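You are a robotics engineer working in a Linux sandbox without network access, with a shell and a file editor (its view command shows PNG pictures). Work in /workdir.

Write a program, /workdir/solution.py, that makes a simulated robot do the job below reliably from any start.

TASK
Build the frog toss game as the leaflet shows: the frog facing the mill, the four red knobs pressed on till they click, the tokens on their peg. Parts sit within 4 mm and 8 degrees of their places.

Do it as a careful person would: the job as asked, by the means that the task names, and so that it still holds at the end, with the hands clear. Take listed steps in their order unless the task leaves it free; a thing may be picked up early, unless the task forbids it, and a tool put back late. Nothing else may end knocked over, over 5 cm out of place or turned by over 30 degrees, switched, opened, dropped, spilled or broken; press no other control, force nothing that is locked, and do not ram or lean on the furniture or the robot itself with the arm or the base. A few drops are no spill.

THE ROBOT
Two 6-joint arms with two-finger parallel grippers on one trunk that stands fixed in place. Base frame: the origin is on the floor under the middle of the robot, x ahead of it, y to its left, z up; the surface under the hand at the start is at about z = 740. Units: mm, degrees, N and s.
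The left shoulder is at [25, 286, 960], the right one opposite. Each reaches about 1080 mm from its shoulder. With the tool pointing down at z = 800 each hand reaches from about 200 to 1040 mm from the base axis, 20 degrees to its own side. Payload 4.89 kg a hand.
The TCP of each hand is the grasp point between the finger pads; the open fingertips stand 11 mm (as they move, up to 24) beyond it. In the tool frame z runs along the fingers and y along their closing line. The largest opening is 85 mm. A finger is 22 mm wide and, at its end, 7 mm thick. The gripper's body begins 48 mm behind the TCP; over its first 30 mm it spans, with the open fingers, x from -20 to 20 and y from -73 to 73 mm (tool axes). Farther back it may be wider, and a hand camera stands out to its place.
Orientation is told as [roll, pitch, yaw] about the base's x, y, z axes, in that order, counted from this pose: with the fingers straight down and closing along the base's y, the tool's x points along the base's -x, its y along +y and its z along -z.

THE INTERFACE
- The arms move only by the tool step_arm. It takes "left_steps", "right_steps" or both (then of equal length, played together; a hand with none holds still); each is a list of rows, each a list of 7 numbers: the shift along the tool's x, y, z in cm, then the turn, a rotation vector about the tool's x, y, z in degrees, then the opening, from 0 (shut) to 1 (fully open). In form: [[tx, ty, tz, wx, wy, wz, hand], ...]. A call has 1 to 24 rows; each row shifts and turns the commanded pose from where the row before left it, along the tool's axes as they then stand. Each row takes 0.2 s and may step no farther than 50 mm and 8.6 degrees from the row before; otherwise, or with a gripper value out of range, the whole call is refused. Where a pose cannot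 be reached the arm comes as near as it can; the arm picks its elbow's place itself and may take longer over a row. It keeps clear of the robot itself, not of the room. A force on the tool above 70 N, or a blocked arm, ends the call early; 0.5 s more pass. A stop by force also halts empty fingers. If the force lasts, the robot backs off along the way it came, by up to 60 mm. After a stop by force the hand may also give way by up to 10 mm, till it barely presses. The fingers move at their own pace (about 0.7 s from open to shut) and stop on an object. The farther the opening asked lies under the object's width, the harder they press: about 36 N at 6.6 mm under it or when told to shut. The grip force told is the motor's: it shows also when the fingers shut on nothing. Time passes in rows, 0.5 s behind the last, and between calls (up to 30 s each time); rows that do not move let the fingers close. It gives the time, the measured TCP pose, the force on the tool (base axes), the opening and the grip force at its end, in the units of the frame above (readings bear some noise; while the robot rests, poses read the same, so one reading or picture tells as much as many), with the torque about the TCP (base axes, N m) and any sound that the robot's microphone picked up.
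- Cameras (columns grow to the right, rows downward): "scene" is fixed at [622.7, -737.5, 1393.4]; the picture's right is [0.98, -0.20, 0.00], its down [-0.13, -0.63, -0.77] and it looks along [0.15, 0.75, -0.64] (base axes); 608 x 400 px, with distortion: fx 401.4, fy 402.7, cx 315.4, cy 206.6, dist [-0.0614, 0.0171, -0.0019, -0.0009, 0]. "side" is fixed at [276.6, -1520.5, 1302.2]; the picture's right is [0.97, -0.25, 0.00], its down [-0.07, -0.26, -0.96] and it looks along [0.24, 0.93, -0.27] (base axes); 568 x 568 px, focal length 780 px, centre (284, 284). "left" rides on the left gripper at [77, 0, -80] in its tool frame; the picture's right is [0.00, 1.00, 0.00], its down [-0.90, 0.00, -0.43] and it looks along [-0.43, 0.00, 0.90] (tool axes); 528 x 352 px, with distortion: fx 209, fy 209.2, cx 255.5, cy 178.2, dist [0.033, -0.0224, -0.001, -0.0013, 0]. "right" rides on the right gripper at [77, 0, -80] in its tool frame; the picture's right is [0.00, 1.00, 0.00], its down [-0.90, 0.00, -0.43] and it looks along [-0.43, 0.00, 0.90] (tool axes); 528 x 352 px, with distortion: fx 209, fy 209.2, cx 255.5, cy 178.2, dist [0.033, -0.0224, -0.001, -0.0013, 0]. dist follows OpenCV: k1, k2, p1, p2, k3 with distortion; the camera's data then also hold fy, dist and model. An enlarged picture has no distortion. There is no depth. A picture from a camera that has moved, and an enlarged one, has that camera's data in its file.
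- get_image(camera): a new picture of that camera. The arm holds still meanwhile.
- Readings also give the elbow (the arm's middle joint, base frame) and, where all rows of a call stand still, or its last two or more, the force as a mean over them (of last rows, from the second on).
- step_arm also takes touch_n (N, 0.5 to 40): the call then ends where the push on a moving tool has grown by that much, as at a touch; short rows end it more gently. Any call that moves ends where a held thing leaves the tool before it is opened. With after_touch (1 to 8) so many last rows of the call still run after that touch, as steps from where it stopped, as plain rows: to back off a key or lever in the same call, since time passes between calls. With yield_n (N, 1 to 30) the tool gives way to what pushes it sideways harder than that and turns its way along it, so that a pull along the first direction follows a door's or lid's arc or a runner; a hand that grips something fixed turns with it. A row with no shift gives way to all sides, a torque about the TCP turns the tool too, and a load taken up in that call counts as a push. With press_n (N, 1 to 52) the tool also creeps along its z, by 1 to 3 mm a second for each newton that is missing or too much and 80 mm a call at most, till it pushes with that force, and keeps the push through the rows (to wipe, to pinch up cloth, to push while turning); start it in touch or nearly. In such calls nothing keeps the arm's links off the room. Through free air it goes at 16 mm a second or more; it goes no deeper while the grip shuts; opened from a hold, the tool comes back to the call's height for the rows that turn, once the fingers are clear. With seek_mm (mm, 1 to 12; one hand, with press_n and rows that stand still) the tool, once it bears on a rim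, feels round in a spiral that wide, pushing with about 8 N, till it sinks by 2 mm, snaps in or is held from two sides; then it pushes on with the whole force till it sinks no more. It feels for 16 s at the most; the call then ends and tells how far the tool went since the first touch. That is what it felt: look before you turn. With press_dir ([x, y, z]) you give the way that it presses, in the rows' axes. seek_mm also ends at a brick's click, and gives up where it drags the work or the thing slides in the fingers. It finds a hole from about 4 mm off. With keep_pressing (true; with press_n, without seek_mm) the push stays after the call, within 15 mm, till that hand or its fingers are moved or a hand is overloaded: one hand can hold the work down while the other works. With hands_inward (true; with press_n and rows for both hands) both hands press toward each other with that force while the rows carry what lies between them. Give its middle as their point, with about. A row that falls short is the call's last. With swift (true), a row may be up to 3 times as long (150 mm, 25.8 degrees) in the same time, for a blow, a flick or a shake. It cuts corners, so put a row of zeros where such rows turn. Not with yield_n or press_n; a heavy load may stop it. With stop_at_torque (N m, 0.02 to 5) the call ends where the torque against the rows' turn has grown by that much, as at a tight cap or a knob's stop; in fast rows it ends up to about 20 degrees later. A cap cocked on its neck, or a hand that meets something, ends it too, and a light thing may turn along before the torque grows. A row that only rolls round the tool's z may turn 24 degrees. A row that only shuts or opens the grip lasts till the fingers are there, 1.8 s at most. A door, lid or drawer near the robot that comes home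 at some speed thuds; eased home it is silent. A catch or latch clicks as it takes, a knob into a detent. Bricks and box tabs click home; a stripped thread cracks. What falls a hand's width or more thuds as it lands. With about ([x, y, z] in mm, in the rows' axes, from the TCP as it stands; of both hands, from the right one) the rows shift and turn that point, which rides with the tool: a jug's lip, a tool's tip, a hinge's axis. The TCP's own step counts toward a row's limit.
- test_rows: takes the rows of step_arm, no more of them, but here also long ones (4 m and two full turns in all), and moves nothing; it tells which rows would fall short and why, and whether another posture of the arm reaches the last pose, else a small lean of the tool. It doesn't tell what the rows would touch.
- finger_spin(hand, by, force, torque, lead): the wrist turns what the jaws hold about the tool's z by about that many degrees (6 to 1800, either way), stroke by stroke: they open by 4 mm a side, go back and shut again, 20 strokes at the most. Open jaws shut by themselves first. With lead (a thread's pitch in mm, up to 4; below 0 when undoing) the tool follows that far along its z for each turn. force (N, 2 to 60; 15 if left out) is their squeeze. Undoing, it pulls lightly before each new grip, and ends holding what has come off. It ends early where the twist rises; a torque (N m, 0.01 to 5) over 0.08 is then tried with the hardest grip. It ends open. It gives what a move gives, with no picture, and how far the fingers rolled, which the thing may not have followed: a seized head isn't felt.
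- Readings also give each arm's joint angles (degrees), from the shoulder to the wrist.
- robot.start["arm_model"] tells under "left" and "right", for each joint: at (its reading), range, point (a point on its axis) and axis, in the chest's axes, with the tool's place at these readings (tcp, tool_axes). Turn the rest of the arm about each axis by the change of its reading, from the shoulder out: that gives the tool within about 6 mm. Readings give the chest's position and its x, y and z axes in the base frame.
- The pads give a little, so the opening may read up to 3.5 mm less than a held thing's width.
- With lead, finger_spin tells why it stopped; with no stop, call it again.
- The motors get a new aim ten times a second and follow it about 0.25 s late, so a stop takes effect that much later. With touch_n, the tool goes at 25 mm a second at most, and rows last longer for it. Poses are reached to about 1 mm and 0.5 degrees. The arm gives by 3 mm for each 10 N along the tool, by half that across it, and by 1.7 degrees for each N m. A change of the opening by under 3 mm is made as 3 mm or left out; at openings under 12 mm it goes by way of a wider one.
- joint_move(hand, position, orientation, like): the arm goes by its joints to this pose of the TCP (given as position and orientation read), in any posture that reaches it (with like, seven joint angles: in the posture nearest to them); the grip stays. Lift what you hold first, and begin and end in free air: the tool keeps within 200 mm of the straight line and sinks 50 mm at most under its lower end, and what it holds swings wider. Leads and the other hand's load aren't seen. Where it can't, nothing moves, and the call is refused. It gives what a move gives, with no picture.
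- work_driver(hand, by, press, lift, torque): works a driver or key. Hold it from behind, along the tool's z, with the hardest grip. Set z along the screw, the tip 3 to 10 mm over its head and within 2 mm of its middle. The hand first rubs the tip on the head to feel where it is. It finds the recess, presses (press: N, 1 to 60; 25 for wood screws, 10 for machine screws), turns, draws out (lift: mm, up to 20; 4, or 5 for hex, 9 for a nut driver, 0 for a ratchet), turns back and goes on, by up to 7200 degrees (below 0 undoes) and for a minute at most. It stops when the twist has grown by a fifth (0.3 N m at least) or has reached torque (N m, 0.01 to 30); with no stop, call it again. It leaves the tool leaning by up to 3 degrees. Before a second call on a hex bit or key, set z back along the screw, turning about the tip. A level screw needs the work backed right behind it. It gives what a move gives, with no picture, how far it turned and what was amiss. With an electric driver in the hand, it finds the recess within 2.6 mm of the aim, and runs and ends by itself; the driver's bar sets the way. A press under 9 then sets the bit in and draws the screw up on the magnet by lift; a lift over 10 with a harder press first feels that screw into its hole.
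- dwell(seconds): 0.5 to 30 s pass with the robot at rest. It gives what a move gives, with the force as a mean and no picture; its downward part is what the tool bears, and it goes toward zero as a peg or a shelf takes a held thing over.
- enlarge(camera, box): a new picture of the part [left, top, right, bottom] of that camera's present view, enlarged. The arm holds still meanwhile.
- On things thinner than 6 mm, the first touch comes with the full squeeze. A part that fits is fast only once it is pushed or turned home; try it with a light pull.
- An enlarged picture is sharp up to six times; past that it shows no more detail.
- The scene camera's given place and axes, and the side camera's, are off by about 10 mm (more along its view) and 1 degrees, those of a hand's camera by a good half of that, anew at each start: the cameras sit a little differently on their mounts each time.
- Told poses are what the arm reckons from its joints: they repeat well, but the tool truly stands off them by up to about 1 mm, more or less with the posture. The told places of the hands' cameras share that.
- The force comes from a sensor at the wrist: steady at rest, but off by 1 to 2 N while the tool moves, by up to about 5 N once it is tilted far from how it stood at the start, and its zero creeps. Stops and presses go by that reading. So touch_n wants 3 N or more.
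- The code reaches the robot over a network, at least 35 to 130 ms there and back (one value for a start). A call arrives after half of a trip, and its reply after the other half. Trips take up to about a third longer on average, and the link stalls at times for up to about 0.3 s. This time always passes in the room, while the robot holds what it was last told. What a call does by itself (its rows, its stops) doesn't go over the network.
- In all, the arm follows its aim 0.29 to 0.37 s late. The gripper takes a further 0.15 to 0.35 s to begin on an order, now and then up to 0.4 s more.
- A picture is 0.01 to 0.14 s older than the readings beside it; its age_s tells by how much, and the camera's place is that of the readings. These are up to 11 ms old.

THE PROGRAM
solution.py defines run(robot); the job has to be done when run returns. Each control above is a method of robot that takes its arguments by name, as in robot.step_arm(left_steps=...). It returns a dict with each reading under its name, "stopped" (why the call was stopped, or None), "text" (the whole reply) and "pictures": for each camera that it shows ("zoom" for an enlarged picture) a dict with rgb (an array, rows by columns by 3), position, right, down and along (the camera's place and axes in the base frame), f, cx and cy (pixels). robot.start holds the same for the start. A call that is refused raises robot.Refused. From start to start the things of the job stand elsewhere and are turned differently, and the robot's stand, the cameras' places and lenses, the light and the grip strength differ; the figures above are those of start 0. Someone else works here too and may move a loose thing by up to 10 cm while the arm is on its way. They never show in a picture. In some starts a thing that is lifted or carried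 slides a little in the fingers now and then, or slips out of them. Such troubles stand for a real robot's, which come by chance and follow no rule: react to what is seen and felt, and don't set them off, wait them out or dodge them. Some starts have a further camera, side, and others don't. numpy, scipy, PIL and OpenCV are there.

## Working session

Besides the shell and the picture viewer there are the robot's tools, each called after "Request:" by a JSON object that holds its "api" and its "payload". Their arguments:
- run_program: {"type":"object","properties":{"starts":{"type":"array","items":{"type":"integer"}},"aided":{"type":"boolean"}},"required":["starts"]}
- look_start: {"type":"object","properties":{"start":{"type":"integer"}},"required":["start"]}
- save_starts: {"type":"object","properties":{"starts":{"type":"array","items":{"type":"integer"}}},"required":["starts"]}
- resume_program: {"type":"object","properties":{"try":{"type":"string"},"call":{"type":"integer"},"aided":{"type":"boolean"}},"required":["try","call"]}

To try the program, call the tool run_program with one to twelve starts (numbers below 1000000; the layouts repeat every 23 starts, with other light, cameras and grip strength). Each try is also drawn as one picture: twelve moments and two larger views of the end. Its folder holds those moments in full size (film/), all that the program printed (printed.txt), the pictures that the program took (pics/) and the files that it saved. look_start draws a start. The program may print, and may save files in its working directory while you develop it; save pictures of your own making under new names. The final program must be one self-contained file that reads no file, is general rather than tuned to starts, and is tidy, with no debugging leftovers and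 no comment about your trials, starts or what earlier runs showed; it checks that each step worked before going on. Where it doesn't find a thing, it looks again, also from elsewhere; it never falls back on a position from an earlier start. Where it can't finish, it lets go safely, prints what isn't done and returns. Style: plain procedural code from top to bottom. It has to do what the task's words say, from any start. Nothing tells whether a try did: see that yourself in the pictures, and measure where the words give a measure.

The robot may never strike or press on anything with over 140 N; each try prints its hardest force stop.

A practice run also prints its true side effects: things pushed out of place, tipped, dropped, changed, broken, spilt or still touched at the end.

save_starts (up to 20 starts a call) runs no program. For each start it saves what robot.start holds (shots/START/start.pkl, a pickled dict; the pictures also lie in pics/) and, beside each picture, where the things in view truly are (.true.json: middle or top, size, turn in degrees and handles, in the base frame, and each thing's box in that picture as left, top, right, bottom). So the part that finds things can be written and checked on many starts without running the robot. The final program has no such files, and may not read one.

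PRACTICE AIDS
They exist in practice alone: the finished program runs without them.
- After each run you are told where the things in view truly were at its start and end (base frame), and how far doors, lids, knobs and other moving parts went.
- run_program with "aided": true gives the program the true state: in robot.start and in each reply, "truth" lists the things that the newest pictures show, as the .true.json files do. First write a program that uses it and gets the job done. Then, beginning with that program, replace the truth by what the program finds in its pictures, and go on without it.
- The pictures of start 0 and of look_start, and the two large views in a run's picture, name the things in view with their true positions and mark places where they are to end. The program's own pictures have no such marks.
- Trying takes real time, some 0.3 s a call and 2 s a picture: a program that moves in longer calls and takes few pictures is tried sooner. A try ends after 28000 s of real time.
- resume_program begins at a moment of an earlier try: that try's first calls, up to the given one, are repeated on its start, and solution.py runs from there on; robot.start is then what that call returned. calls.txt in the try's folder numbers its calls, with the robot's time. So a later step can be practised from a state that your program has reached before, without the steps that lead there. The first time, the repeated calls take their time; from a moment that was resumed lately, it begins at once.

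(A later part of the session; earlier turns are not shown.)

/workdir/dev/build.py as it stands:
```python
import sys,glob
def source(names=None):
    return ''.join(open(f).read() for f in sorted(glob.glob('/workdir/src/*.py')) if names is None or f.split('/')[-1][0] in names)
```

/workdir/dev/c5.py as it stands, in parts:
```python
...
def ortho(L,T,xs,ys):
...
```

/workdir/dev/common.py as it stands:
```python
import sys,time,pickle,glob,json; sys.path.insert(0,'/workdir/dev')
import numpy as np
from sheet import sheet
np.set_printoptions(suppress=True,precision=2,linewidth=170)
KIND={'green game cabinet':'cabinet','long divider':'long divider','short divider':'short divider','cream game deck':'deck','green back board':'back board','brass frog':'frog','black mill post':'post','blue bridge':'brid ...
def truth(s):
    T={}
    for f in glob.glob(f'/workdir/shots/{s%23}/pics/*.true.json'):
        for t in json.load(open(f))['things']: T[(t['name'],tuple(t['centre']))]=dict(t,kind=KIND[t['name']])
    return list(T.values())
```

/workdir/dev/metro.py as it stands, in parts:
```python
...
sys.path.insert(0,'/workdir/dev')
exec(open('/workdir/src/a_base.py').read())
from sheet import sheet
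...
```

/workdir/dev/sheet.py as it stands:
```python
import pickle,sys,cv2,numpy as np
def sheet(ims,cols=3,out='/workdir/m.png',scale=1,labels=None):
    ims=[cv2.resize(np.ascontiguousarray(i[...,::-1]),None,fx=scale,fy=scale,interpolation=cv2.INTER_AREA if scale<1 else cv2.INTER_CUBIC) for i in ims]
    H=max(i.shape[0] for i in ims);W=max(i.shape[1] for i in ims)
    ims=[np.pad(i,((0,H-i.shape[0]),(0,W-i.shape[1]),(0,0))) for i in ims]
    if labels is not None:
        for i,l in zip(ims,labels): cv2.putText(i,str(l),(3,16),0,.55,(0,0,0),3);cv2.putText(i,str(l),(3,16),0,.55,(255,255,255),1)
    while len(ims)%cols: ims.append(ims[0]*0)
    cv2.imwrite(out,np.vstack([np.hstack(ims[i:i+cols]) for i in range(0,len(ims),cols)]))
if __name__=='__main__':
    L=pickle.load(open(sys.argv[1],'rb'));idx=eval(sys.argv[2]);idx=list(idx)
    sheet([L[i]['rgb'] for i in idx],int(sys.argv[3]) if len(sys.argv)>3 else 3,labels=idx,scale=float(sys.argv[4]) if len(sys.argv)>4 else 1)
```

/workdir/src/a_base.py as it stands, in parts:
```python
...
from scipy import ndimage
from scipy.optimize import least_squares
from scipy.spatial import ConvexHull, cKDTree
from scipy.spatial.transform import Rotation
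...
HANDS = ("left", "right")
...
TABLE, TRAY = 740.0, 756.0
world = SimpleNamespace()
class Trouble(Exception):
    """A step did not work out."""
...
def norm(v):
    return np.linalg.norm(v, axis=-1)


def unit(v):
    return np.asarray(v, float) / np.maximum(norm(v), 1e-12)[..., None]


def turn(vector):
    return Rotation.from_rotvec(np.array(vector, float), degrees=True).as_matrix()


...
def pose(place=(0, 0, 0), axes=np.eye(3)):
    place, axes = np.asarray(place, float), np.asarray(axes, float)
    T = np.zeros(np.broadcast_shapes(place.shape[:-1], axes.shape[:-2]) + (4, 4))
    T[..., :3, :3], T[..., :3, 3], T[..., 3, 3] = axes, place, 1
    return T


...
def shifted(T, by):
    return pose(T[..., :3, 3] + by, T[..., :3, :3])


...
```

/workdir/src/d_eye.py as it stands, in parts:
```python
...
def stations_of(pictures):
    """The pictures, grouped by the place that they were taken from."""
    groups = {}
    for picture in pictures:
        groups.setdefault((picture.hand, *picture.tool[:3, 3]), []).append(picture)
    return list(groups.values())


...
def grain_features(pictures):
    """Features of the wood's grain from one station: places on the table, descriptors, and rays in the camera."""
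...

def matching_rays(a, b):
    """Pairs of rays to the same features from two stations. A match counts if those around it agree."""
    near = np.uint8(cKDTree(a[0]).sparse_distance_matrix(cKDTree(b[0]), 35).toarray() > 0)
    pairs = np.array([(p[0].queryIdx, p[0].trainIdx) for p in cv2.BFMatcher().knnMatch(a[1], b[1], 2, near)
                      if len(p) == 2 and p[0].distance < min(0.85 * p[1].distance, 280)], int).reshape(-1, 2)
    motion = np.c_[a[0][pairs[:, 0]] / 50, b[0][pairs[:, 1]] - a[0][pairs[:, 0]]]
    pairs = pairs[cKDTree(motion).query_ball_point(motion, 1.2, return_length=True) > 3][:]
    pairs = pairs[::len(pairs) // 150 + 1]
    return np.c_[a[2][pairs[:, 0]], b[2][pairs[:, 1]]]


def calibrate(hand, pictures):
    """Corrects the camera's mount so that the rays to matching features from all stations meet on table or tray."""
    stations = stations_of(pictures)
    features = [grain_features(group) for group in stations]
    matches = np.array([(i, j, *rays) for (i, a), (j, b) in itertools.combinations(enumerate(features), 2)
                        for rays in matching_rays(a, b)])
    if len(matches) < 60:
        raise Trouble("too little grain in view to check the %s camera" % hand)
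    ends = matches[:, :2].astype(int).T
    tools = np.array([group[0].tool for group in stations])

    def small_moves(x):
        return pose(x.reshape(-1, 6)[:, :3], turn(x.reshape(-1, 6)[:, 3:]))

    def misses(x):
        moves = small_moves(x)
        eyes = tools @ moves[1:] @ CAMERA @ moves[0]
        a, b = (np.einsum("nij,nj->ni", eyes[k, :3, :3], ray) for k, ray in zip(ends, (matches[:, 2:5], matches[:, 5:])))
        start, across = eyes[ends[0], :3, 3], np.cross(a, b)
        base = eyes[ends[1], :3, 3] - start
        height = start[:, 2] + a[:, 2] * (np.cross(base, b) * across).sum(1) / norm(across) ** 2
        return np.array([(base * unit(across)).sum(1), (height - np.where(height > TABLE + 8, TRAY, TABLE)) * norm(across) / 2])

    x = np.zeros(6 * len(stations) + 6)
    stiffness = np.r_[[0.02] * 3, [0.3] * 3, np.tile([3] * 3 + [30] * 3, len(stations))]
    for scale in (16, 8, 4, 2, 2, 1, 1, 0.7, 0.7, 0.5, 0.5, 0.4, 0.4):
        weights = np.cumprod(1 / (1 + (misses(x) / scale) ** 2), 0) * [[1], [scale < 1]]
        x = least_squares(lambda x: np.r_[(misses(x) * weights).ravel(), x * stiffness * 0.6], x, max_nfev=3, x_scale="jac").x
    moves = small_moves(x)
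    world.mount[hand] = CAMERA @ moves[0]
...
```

```bash
cd /workdir; python - <<'E'
s=open('src/d_eye.py').read()
a=s.index("def matching_rays(");
s=s[:a]+'''def matching_rays(a, b):
    """Pairs of rays to the same features from two stations. A match counts if those around it agree."""
    near = np.zeros((len(a[0]), len(b[0])), np.uint8)
    close = cKDTree(a[0]).sparse_distance_matrix(cKDTree(b[0]), 35, output_type="ndarray")
    near[close["i"], close["j"]] = 1
    pairs = np.array([(p[0].queryIdx, p[0].trainIdx) for p in cv2.BFMatcher().knnMatch(a[1], b[1], 2, near)
                      if len(p) == 2 and p[0].distance < min(0.85 * p[1].distance, 280)], int).reshape(-1, 2)
    motion = np.c_[a[0][pairs[:, 0]] / 50, b[0][pairs[:, 1]] - a[0][pairs[:, 0]]]
    pairs = pairs[cKDTree(motion).query_ball_point(motion, 1.2, return_length=True) > 3]
    pairs = pairs[::len(pairs) // 80 + 1]
    return np.c_[a[2][pairs[:, 0]], b[2][pairs[:, 1]]]


def calibrate(pictures):
    """Corrects the cameras' mounts so that rays to matching features meet, and do so on the table, deck or tray."""
    stations = stations_of(pictures)
    features = [grain_features(group) for group in stations]
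    matches = np.array([(i, j, *rays) for (i, a), (j, b) in itertools.combinations(enumerate(features), 2)
                        for rays in matching_rays(a, b)]).reshape(-1, 8)
    ends = matches[:, :2].astype(int).T
    tools = np.array([group[0].tool for group in stations])
    hands = np.array([HANDS.index(group[0].hand) for group in stations])
    if np.bincount(hands[ends.ravel()], minlength=2).min() < 100:
        raise Trouble("too little grain is in view to check the cameras")
    levels = np.array([TABLE, TABLE + 12, TRAY])

    def cameras(x):
        moves = pose(x.reshape(-1, 6)[:, :3], turn(x.reshape(-1, 6)[:, 3:]))
        mounts, arms, own = CAMERA @ moves[:2], moves[2:4], moves[4:]
        return mounts, shifted(tools @ own @ mounts[hands], arms[hands, :3, 3])

    def misses(x):
        eyes = cameras(x)[1]
        a, b = (np.einsum("nij,nj->ni", eyes[k, :3, :3], ray) for k, ray in zip(ends, (matches[:, 2:5], matches[:, 5:])))
        start, across = eyes[ends[0], :3, 3], np.cross(a, b)
        base = eyes[ends[1], :3, 3] - start
        height = start[:, 2] + a[:, 2] * (np.cross(base, b) * across).sum(1) / norm(across) ** 2
        level = levels[abs(height[:, None] - levels).argmin(1)]
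        return np.array([(base * unit(across)).sum(1), (height - level) * norm(across) / 2])

    spreads = np.repeat([(8, 0.6)] * 2 + [(0.5, 1)] * 2 + [(0.35, 0.035)] * len(stations), 3)
    x = np.zeros(len(spreads))
    for scale in (16, 8, 4, 2, 1, 0.7, 0.5, 0.4, 0.4):
        now = misses(x)
        weights = (np.cumprod(1 / (1 + (now / scale) ** 2), 0) * [[1], [scale < 1]]).ravel() / 0.6
        slopes = np.array([(misses(x + 1e-5 * e) - now).ravel() / 1e-5 for e in np.eye(len(x))]).T.clip(-50, 50) * weights[:, None]
        x -= np.linalg.solve(slopes.T @ slopes + np.diag(spreads ** -2), slopes.T @ (now.ravel() * weights) + x / spreads ** 2)
    mounts, eyes = cameras(x)
    world.mount = dict(zip(HANDS, mounts))
    for group, eye in zip(stations, eyes):
        for picture in group:
            picture.eye = eye
    return x, misses(x), hands[ends]
'''
open('src/d_eye.py','w').write(s)
s=open('src/a_base.py').read().replace("from scipy.optimize import least_squares\n","");open('src/a_base.py','w').write(s)
E
cd dev; cat > c1.py <<'E'
from common import *
import build; exec(build.source('abcd'))
for f in sorted(glob.glob('/workdir/runs/'+sys.argv[1]+'*/log.pkl')):
    L=pickle.load(open(f,'rb'));t=time.time();x,e,H=calibrate(L);ok=abs(e[0])<.5
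    print(f[14:25],x[:6],x[6:12],'arms',x[12:15],x[18:21],np.bincount(H.sum(0)[ok]),'%.2f %.2f %.0fs'%(ok.mean(),np.median(abs(e[0,ok])),time.time()-t))
    pickle.dump(L,open('/workdir/dev/S%s.pkl'%f.split('start')[1].split('/')[0],'wb'))
E
python c1.py 012; python c1.py 011
```

```text
012_start36 [ 0.42 -1.59  0.4  -0.01  0.2   0.25] [ 2.82 -2.71 -2.45  0.32  0.6  -0.06] arms [0.11 0.4  0.07] [-0.11 -0.4  -0.03] [ 690 1212  835] 0.82 0.16 8s
012_start37 [ 0.01  0.85 -2.6   0.06  0.31 -0.34] [ -3.69  -2.27 -10.47  -0.59   0.14   0.13] arms [-0.21 -0.42  0.08] [ 0.21  0.42 -0.01] [207 134 818] 0.78 0.15 8s
012_start38 [-6.32  4.73  0.21  0.65 -0.2  -0.15] [ -0.2   -4.02 -11.25  -0.07   0.02   0.11] arms [-0.18 -0.36  0.18] [0.18 0.36 0.06] [ 905 1366  889] 0.85 0.16 8s
012_start39 [ 0.9  -0.08  8.21  0.74  0.45  0.28] [-2.46  0.96 11.74 -0.13 -0.13  0.1 ] arms [-0.13 -0.1   0.18] [0.13 0.1  0.11] [ 835 1207 1072] 0.90 0.12 8s
012_start40 [  4.34  -0.52 -14.04   0.09  -0.18  -0.07] [-8.32 -5.97  5.38 -0.73 -0.24 -0.19] arms [ 0.23 -0.02  0.15] [-0.23  0.02  0.03] [ 304  664 1127] 0.84 0.14 8s
012_start42 [ 2.32 -4.79 -0.37 -0.05  0.05  0.42] [ 2.04 -1.49  1.76 -0.14 -0.28 -0.23] arms [-0.32  0.24 -0.16] [ 0.32 -0.24  0.03] [283 541 613] 0.78 0.17 8s
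012_start44 [ 2.68  0.41  3.81  0.2  -0.01  0.36] [ 0.85  0.61 -4.12  0.42  0.45 -0.16] arms [0.08 0.2  0.15] [-0.08 -0.2   0.12] [ 993 1663 1242] 0.90 0.13 9s
012_start45 [ 7.21 -4.42  1.61  0.14 -0.54  0.11] [ 3.38 -1.98  3.19  0.13  0.24  0.24] arms [0.23 0.01 0.09] [-0.23 -0.01  0.14] [ 888 1337  890] 0.83 0.16 8s
012_start48 [-1.96  6.62  0.6  -0.38 -0.07  0.27] [-2.49 -6.45  0.31  0.39  0.04 -0.22] arms [-0.15 -0.14  0.1 ] [0.15 0.14 0.06] [691 672 789] 0.82 0.16 8s
012_start57 [-2.45  0.95  9.02 -0.43  1.16  0.4 ] [ 3.18 -0.01 -5.11 -0.23 -0.4   0.56] arms [ 0.14  0.35 -0.08] [-0.14 -0.35  0.01] [402 862 875] 0.81 0.16 8s
011_start23 [ 2.01 -2.09  0.31  0.22  0.53 -0.32] [-0.67 -0.9  -8.06  0.41 -0.43 -0.48] arms [ 0.11 -0.14 -0.  ] [-0.11  0.14  0.11] [365 230 481] 0.83 0.15 5s
011_start24 [-1.48  3.26 -0.09  0.   -0.17 -0.17] [-3.03  5.92  7.66 -0.08  0.46  0.49] arms [-0.02 -0.    0.  ] [ 0.02  0.   -0.1 ] [418 673 603] 0.88 0.13 6s
011_start25 [ 2.02 -1.53  7.67  0.41  0.42  0.13] [ 3.27 -1.33  3.24 -0.62  0.2   0.  ] arms [-0.02  0.01 -0.05] [ 0.02 -0.01 -0.01] [181 246 566] 0.87 0.14 5s
011_start26 [-2.02  4.47  6.68  0.24  0.35  0.07] [-0.41  1.76  3.27  0.29  0.91  0.15] arms [ 0.12 -0.1  -0.03] [-0.12  0.1   0.12] [187 186 401] 0.81 0.15 5s
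011_start27 [-4.44 -0.06 10.55 -0.22  0.01 -0.39] [ 1.07 -1.62 -7.83 -0.61 -0.49  0.51] arms [ 0.02 -0.01 -0.05] [-0.02  0.01  0.1 ] [434 283 409] 0.80 0.16 5s
011_start28 [ 1.29  4.01 -0.6   0.02  0.28 -0.04] [ 2.99 -1.87 -1.47  0.33  0.21  0.42] arms [ 0.15 -0.14  0.15] [-0.15  0.14  0.04] [352 409 482] 0.84 0.15 5s
011_start29 [ 0.49  0.31  8.74 -0.3   0.06 -0.45] [ 3.15 -3.64 -6.59 -0.5   0.33 -0.37] arms [0.13 0.04 0.02] [-0.13 -0.04 -0.01] [424 386 536] 0.87 0.13 5s
011_start30 [-4.69  0.92 -3.05  0.14  0.62  0.05] [ 7.95 -0.16  1.27  0.21 -0.08 -0.19] arms [ 0.09  0.03 -0.01] [-0.09 -0.03 -0.02] [ 67 195 518] 0.84 0.16 5s
011_start31 [ 1.35 -4.34 -0.6   0.77 -0.34  0.42] [ 3.15  2.69 -1.66 -0.42  0.12  0.25] arms [ 0.09 -0.02 -0.05] [-0.09  0.02  0.03] [157 184 519] 0.84 0.15 5s
011_start32 [-0.49 -0.26  6.8  -0.07 -0.07 -0.15] [ 2.39 -1.63 13.1   0.25  0.56 -0.32] arms [0.02 0.05 0.11] [-0.02 -0.05 -0.01] [406 577 634] 0.90 0.14 6s
011_start33 [ 2.34 -6.04  4.38 -0.33 -0.03  0.6 ] [ 2.88  2.86 -7.27  0.08 -0.53 -0.15] arms [ 0.2   0.08 -0.03] [-0.2  -0.08  0.05] [444 317 525] 0.86 0.15 5s
011_start34 [ 1.37 -1.4   4.95  0.04 -0.25  0.1 ] [ 0.49  3.13 -1.08 -0.1  -0.04 -0.06] arms [-0.07  0.01  0.02] [ 0.07 -0.01  0.09] [411 185 473] 0.82 0.15 5s
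```

```bash
cd /workdir/dev; cat > c8.py <<'E'
from c5 import *
out=[]
for s in (40,57,48):
    L=pickle.load(open(f'S{s}.pkl','rb'))
    out.append(ortho(L,pose([0,0,741]),np.arange(400,1300,2.),np.arange(-700,850,2.)))
sheet(out,3)
E
python c8.py 2>/dev/null
```

```text
(no output)
```

View /workdir/m.png

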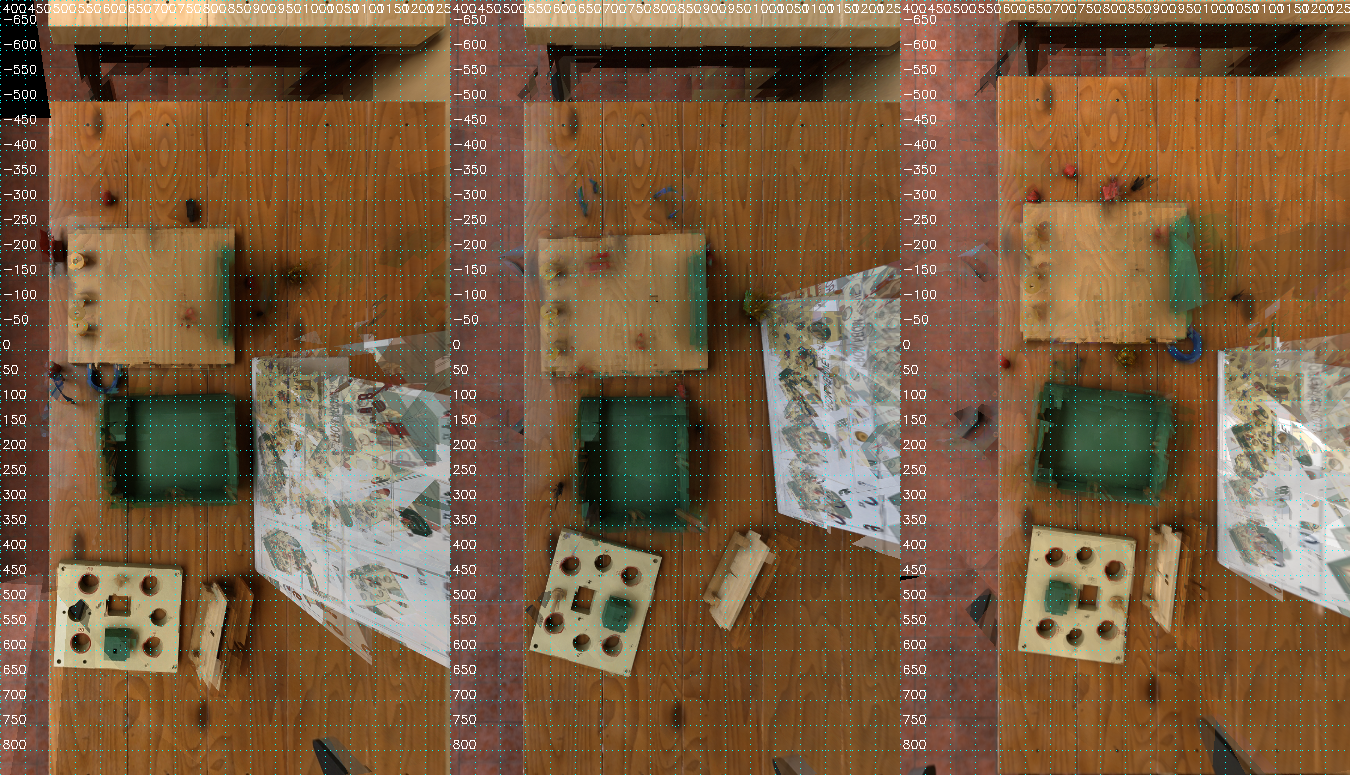

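```bash
cd /workdir; ls; ls src dev runs | head -150; wc -l src/*.py
```

```text
dev
m.png
m2.png
pics
runs
shots
solution.py
src
start0
tab.py
dev:
L6.pkl
L6.pkl.m
L7.pkl
L7.pkl.m
L8.pkl
L8.pkl.m
S13.pkl
S23.pkl
S24.pkl
S25.pkl
S26.pkl
S27.pkl
S28.pkl
S29.pkl
S30.pkl
S31.pkl
S32.pkl
S33.pkl
S34.pkl
S36.pkl
S37.pkl
S38.pkl
S39.pkl
S40.pkl
S42.pkl
S44.pkl
S45.pkl
S48.pkl
S57.pkl
__pycache__
ba.py
build.py
c1.py
c2.py
c3.py
c4.py
c5.py
c6.py
c7.py
c8.py
common.py
kin.py
lib0.py
m1.py
m2.py
m3.py
metro.py
sheet.py
t1.py
t2.py
tab.py

runs:
003_start3
004_start3
005_start3
006_start3
007_start21
008_start4
009_start4
010_start13
011_start23
011_start24
011_start25
011_start26
011_start27
011_start28
011_start29
011_start30
011_start31
011_start32
011_start33
011_start34
012_start36
012_start37
012_start38
012_start39
012_start40
012_start42
012_start44
012_start45
012_start48
012_start57

src:
a_base.py
b_parts.py
c_arm.py
d_eye.py
e_find.py
  183 src/a_base.py
   80 src/b_parts.py
  112 src/c_arm.py
  124 src/d_eye.py
   19 src/e_find.py
  518 total
```

```bash
cd /workdir; cat src/a_base.py src/b_parts.py
```

```text
"""Builds the frog toss game: finds each part with the hand cameras, turns it upright and sets it in."""
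import itertools
from types import SimpleNamespace

import cv2
import numpy as np
from scipy import ndimage
from scipy.spatial import ConvexHull, cKDTree
from scipy.spatial.transform import Rotation

X, Y, Z = np.eye(3)
BOTH = (-1, 1)
HANDS = ("left", "right")
OTHER = {"left": "right", "right": "left"}
TABLE, TRAY = 740.0, 756.0

world = SimpleNamespace()


class Trouble(Exception):
    """A step did not work out."""


# ---------------------------------------------------------------- poses (4 x 4, mm and degrees)

def norm(v):
    return np.linalg.norm(v, axis=-1)


def unit(v):
    return np.asarray(v, float) / np.maximum(norm(v), 1e-12)[..., None]


def turn(vector):
    return Rotation.from_rotvec(np.array(vector, float), degrees=True).as_matrix()


def turn_of(R):
    return Rotation.from_matrix(R).as_rotvec(degrees=True)


def pose(place=(0, 0, 0), axes=np.eye(3)):
    place, axes = np.asarray(place, float), np.asarray(axes, float)
    T = np.zeros(np.broadcast_shapes(place.shape[:-1], axes.shape[:-2]) + (4, 4))
    T[..., :3, :3], T[..., :3, 3], T[..., 3, 3] = axes, place, 1
    return T


def spun(degrees, axis=Z):
    return pose(axes=turn(np.multiply.outer(degrees, axis)))


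def inv(T):
    return np.linalg.inv(T)


def carry(T, points):
    return np.asarray(points, float) @ np.swapaxes(T[..., :3, :3], -1, -2) + T[..., None, :3, 3]


def point(T, place):
    return T[..., :3, :3] @ np.asarray(place, float) + T[..., :3, 3]


def shifted(T, by):
    return pose(T[..., :3, 3] + by, T[..., :3, :3])


def turned_about(T, vector, centre):
    R = turn(vector)
    return pose(centre + R @ (T[:3, 3] - centre), R @ T[:3, :3])


def angle(a, b):
    return np.degrees(np.arccos(np.clip((unit(a) * unit(b)).sum(-1), -1, 1)))


def heading(v):
    return np.degrees(np.arctan2(v[1], v[0]))


def turn_onto(a, b):
    """The least turn, as a rotation vector, that brings direction a onto b."""
    return unit(np.cross(a, b) + 1e-9 * np.cross(a, (0.3, 0.5, 0.8))) * angle(a, b)[..., None]


def grid(*values):
    return np.array(list(itertools.product(*map(np.atleast_1d, values))), float)


# ---------------------------------------------------------------- shapes, made of convex solids

def box(x, y, z):
    """Each argument is a range, or a width that lies evenly about zero."""
    return grid(*[s if np.ndim(s) else (-s / 2, s / 2) for s in (x, y, z)])


def circle(radius, z, at=(0, 0), sides=24):
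    a = np.arange(sides) * 2 * np.pi / sides
    return np.c_[at[0] + radius * np.cos(a), at[1] + radius * np.sin(a), np.full(sides, float(z))]


def rectangle(width, depth, z, at=(0, 0)):
    return box(width, depth, (z,))[[0, 1, 3, 2]] + (*at, 0)


def lathe(profile, at=(0, 0), sides=24):
    return np.vstack([circle(radius, z, at, sides) for radius, z in profile])


def plate(outline, y):
    """An outline in the x-z plane, drawn out over a thickness in y."""
    return np.array([(x, side * y / 2, z) for x, z in outline for side in BOTH], float)


def egg(centre, radii, pitch=0.0):
    ball = lathe([(np.sin(a), np.cos(a)) for a in np.radians(np.arange(11.25, 180, 22.5))], sides=16)
    return (ball * radii * 1.013) @ turn(X * pitch).T + centre


def bounded(planes):
    return SimpleNamespace(planes=np.vstack(planes), starts=np.cumsum([0] + [len(p) for p in planes[:-1]]))


def shape(solids, holes=(), step=1.0):
    """Planes and edge samples of convex solids. A hole or a marking is (rim, outward normal of its face)."""
    planes, rough, edges = [], [], []
    few = unit(np.delete(grid(*[(-1, 0, 1)] * 3), 13, 0))
    for corners in solids:
        hull = ConvexHull(corners)
        planes.append(hull.equations[np.unique(hull.equations.round(5) + 0.0, axis=0, return_index=True)[1]])
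        rough.append(planes[-1] if len(planes[-1]) < 36 else np.c_[few, -(corners @ few.T).max(0)])
        normals = hull.equations[:, :3]
        for i, k in itertools.product(range(len(normals)), range(3)):
            j = hull.neighbors[i, k]
            if i < j and normals[i] @ normals[j] < 0.99999:
                sharp = normals[i] @ normals[j] < 0.82 and len(planes[-1]) < 90
                edges.append((*corners[np.delete(hull.simplices[i], k)], normals[i], normals[j], (sharp, 0, 0)))
    for rim, normal in holes:
        edges += [(a, b, normal, normal, (1, 1, 0)) for a, b in zip(rim, np.roll(rim, 1, 0))]
    a, b, n1, n2, flags = np.array(edges).transpose(1, 0, 2)
    count = np.maximum(1, np.round(norm(b - a) / step)).astype(int)
    i = np.repeat(np.arange(len(a)), count)
    at = a[i] + np.concatenate([(np.arange(n) + 0.5) / n for n in count])[:, None] * (b - a)[i]
    model = bounded(planes)
    bare = [distance_to(model, at + 0.15 * n - 0.15 * unit(m - (n * m).sum(1)[:, None] * n)) > 0.05
            for n, m in ((n1[i], n2[i]), (n2[i], n1[i]))]
    keep = bare[0] & bare[1] | (flags[i, 1] > 0)
    model.at, i = at[keep], i[keep]
    model.along, model.n1, model.n2, model.sharp = ((b - a) / count[:, None])[i], n1[i], n2[i], flags[i, 0] > 0
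    model.rough, model.corners = bounded(rough), np.vstack(solids)
    model.low, model.high = model.corners.min(0), model.corners.max(0)
    model.middle = (model.low + model.high) / 2
    model.radius = norm(model.corners - model.middle).max()
    model.dots = spread(np.vstack([model.corners, model.at]), 110)
    return model


def spread(points, count):
    """So many of the points, as far apart as may be."""
    chosen, gaps = [], norm(points - points.mean(0))
    for _ in range(count):
        chosen.append(points[gaps.argmax()])
        gaps = np.minimum(gaps if len(chosen) > 1 else np.inf, norm(points - chosen[-1]))
    return np.array(chosen)


def distance_to(model, points):
    """How far points lie outside a shape (negative inside); near corners it tells a little less."""
    parts = [np.maximum.reduceat(some @ model.planes[:, :3].T + model.planes[:, 3], model.starts, axis=1).min(1)
             for some in np.array_split(points, len(points) // 2000 + 1)]
    return np.concatenate(parts)


def hidden_by(model, points, eye, grow):
    """Which points the shape, grown by so much, hides from the eye (all in the shape's frame)."""
    normals, offsets = model.planes[:, :3], model.planes[:, 3] - grow
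    here, there = points @ normals.T + offsets, normals @ eye + offsets
    with np.errstate(divide="ignore", invalid="ignore"):
        t = here / (here - there)
    enter = np.maximum.reduceat(np.where(here > 0, np.where(there > 0, 2, t), 0), model.starts, axis=1)
    leave = np.minimum.reduceat(np.where((here <= 0) & (there > 0), t, 1), model.starts, axis=1)
    return (enter < leave).any(1)


# ---------------------------------------------------------------- the parts (origin at the bottom centre)

CORNERS = grid((-110, 110), (-90, 90))


def cabinet_shape():
    solids = [box(240, 200, (0, 10))]
    for s in BOTH:
        solids += [box(240, (s * 90, s * 100), (10, 50)), box((s * 110, s * 120), 180, (10, 50))]
        for u in BOTH:
            guide = plate([(u * 3.3, 10), (u * 9.3, 10), (u * 9.3, 43), (u * 5.3, 43), (u * 3.3, 40)], 7)
            solids += [guide + (0, s * 86.5, 0), guide[:, [1, 0, 2]] + (s * 106.5, 0, 0),
                       box((s * 100, s * 110), (u * 80, u * 90), (10, 50)),
                       lathe([(4, 50), (4, 71), (3, 73)], (s * 110, u * 90))]
    return shape(solids, step=2)


def divider_shape(length, bridge):
    ends = [plate([(s * length / 2, 2), (s * (length / 2 - 2), 0), (s * 3.35, 0), (s * 3.35, 38), (s * length / 2, 38)], 6)
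            for s in BOTH]
    return shape(ends + [box(6.7, 6, bridge)], step=1.5)


def deck_shape():
    solids = [box(240, 200, (0, 12)), box(48, (18, 62), (12, 30)),
              lathe([(11, 12), (11, 16)], (0, -75)), lathe([(4, 16), (4, 44), (3, 46)], (0, -75))]
    rims = [rectangle(50, 40, 12, (0, -24)), rectangle(12.6, 16.8, 30, (0, 40))]
    rims += [circle(4.4, 12, at) for at in CORNERS]
    for s in BOTH:
        rims += [circle(3.8, 12, (s * 60, 88)), circle(3.3, 12, (s * 55, -6)), circle(3.3, 12, (s * 105, -6)),
                 rectangle(6.6, 10.6, 12, (s * 37, -24)), circle(17.5, 12, (s * 80, -6), 48),
                 circle(20.5, 12, (s * 70, 52), 48), circle(20.5, 12, (s * 58, -66), 48)]
    return shape(solids, [(rim, Z) for rim in rims], step=1.5)


def knob_shape():
    dome = [(9, 12), (9.5, 15.5), (9.3, 17.8), (8.4, 20.5), (6.6, 22.8), (3.9, 24.4), (1, 25)]
    return shape([lathe([(9, 0), (9, 12)]), lathe(dome)], [(circle(4.4, 0), -Z)])


def frog_shape():
    solids = [box(12, 16, (0, 12)), box(40, 38, (12, 15)), egg((0, 4.3, 28), (15.85, 18.5, 13.1), -27.6),
              egg((0, -8.7, 44.8), (15.25, 14.55, 5.1), -33.8), egg((0, -11.7, 33.5), (15.4, 13.75, 4.3), 9.8)]
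    for s in BOTH:
        solids += [egg((s * 8, -6.7, 50.25), (3.9, 3.9, 3.9)), egg((s * 14.4, 8.1, 22.15), (6.05, 11.4, 8)),
                   egg((s * 13.8, -11.1, 22.5), (3.2, 3.2, 9.9), -27.7)]
    return shape(solids)


def board_shape():
    top = [(90 * np.cos(a), 61 + 30 * np.sin(a)) for a in np.radians(np.arange(0, 181, 15))]
    pins = [lathe([(3.5, 0), (3.5, 11)], (s * 60, 0)) for s in BOTH]
    return shape([plate([(-90, 11), (90, 11)] + top, 8)] + pins, step=1.5)


def post_shape():
    cheeks = [plate([(s * 3, 34), (s * 8, 34), (s * 8, 44), (s * 5, 44), (s * 3, 40)], 12)[:, [1, 0, 2]] for s in BOTH]
    return shape([box(6, 10, (0, 11)), box(12, 16, (11, 34))] + cheeks)


def mill_shape():
    rounds = [lathe([(2.5, -46), (2.5, 46)])] + [lathe([(5, s * 26.5), (5, s * 29.5)]) for s in BOTH]
    return shape([r[:, [2, 0, 1]] for r in rounds] + [carry(spun(s * 45, X), box(42, 36, 2.7)) for s in BOTH])


def arch(radii, degrees):
    return [(r * np.cos(a), 27 + r * np.sin(a)) for r in radii for a in np.radians(degrees)]


def bridge_shape():
    solids = [plate(arch((21, 29), (a, a + 22.5)), 14) for a in np.arange(0, 180, 22.5)]
    for s in BOTH:
        solids += [box((s * 21, s * 29), 14, (11, 27)), lathe([(3, 0), (3, 11)], (s * 25, 0))]
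    return shape(solids)


def token_shape():
    return shape([lathe([(16, 0), (16, 7)], sides=32)], [(circle(5.3, 7), Z), (circle(5.3, 0), -Z)])
```

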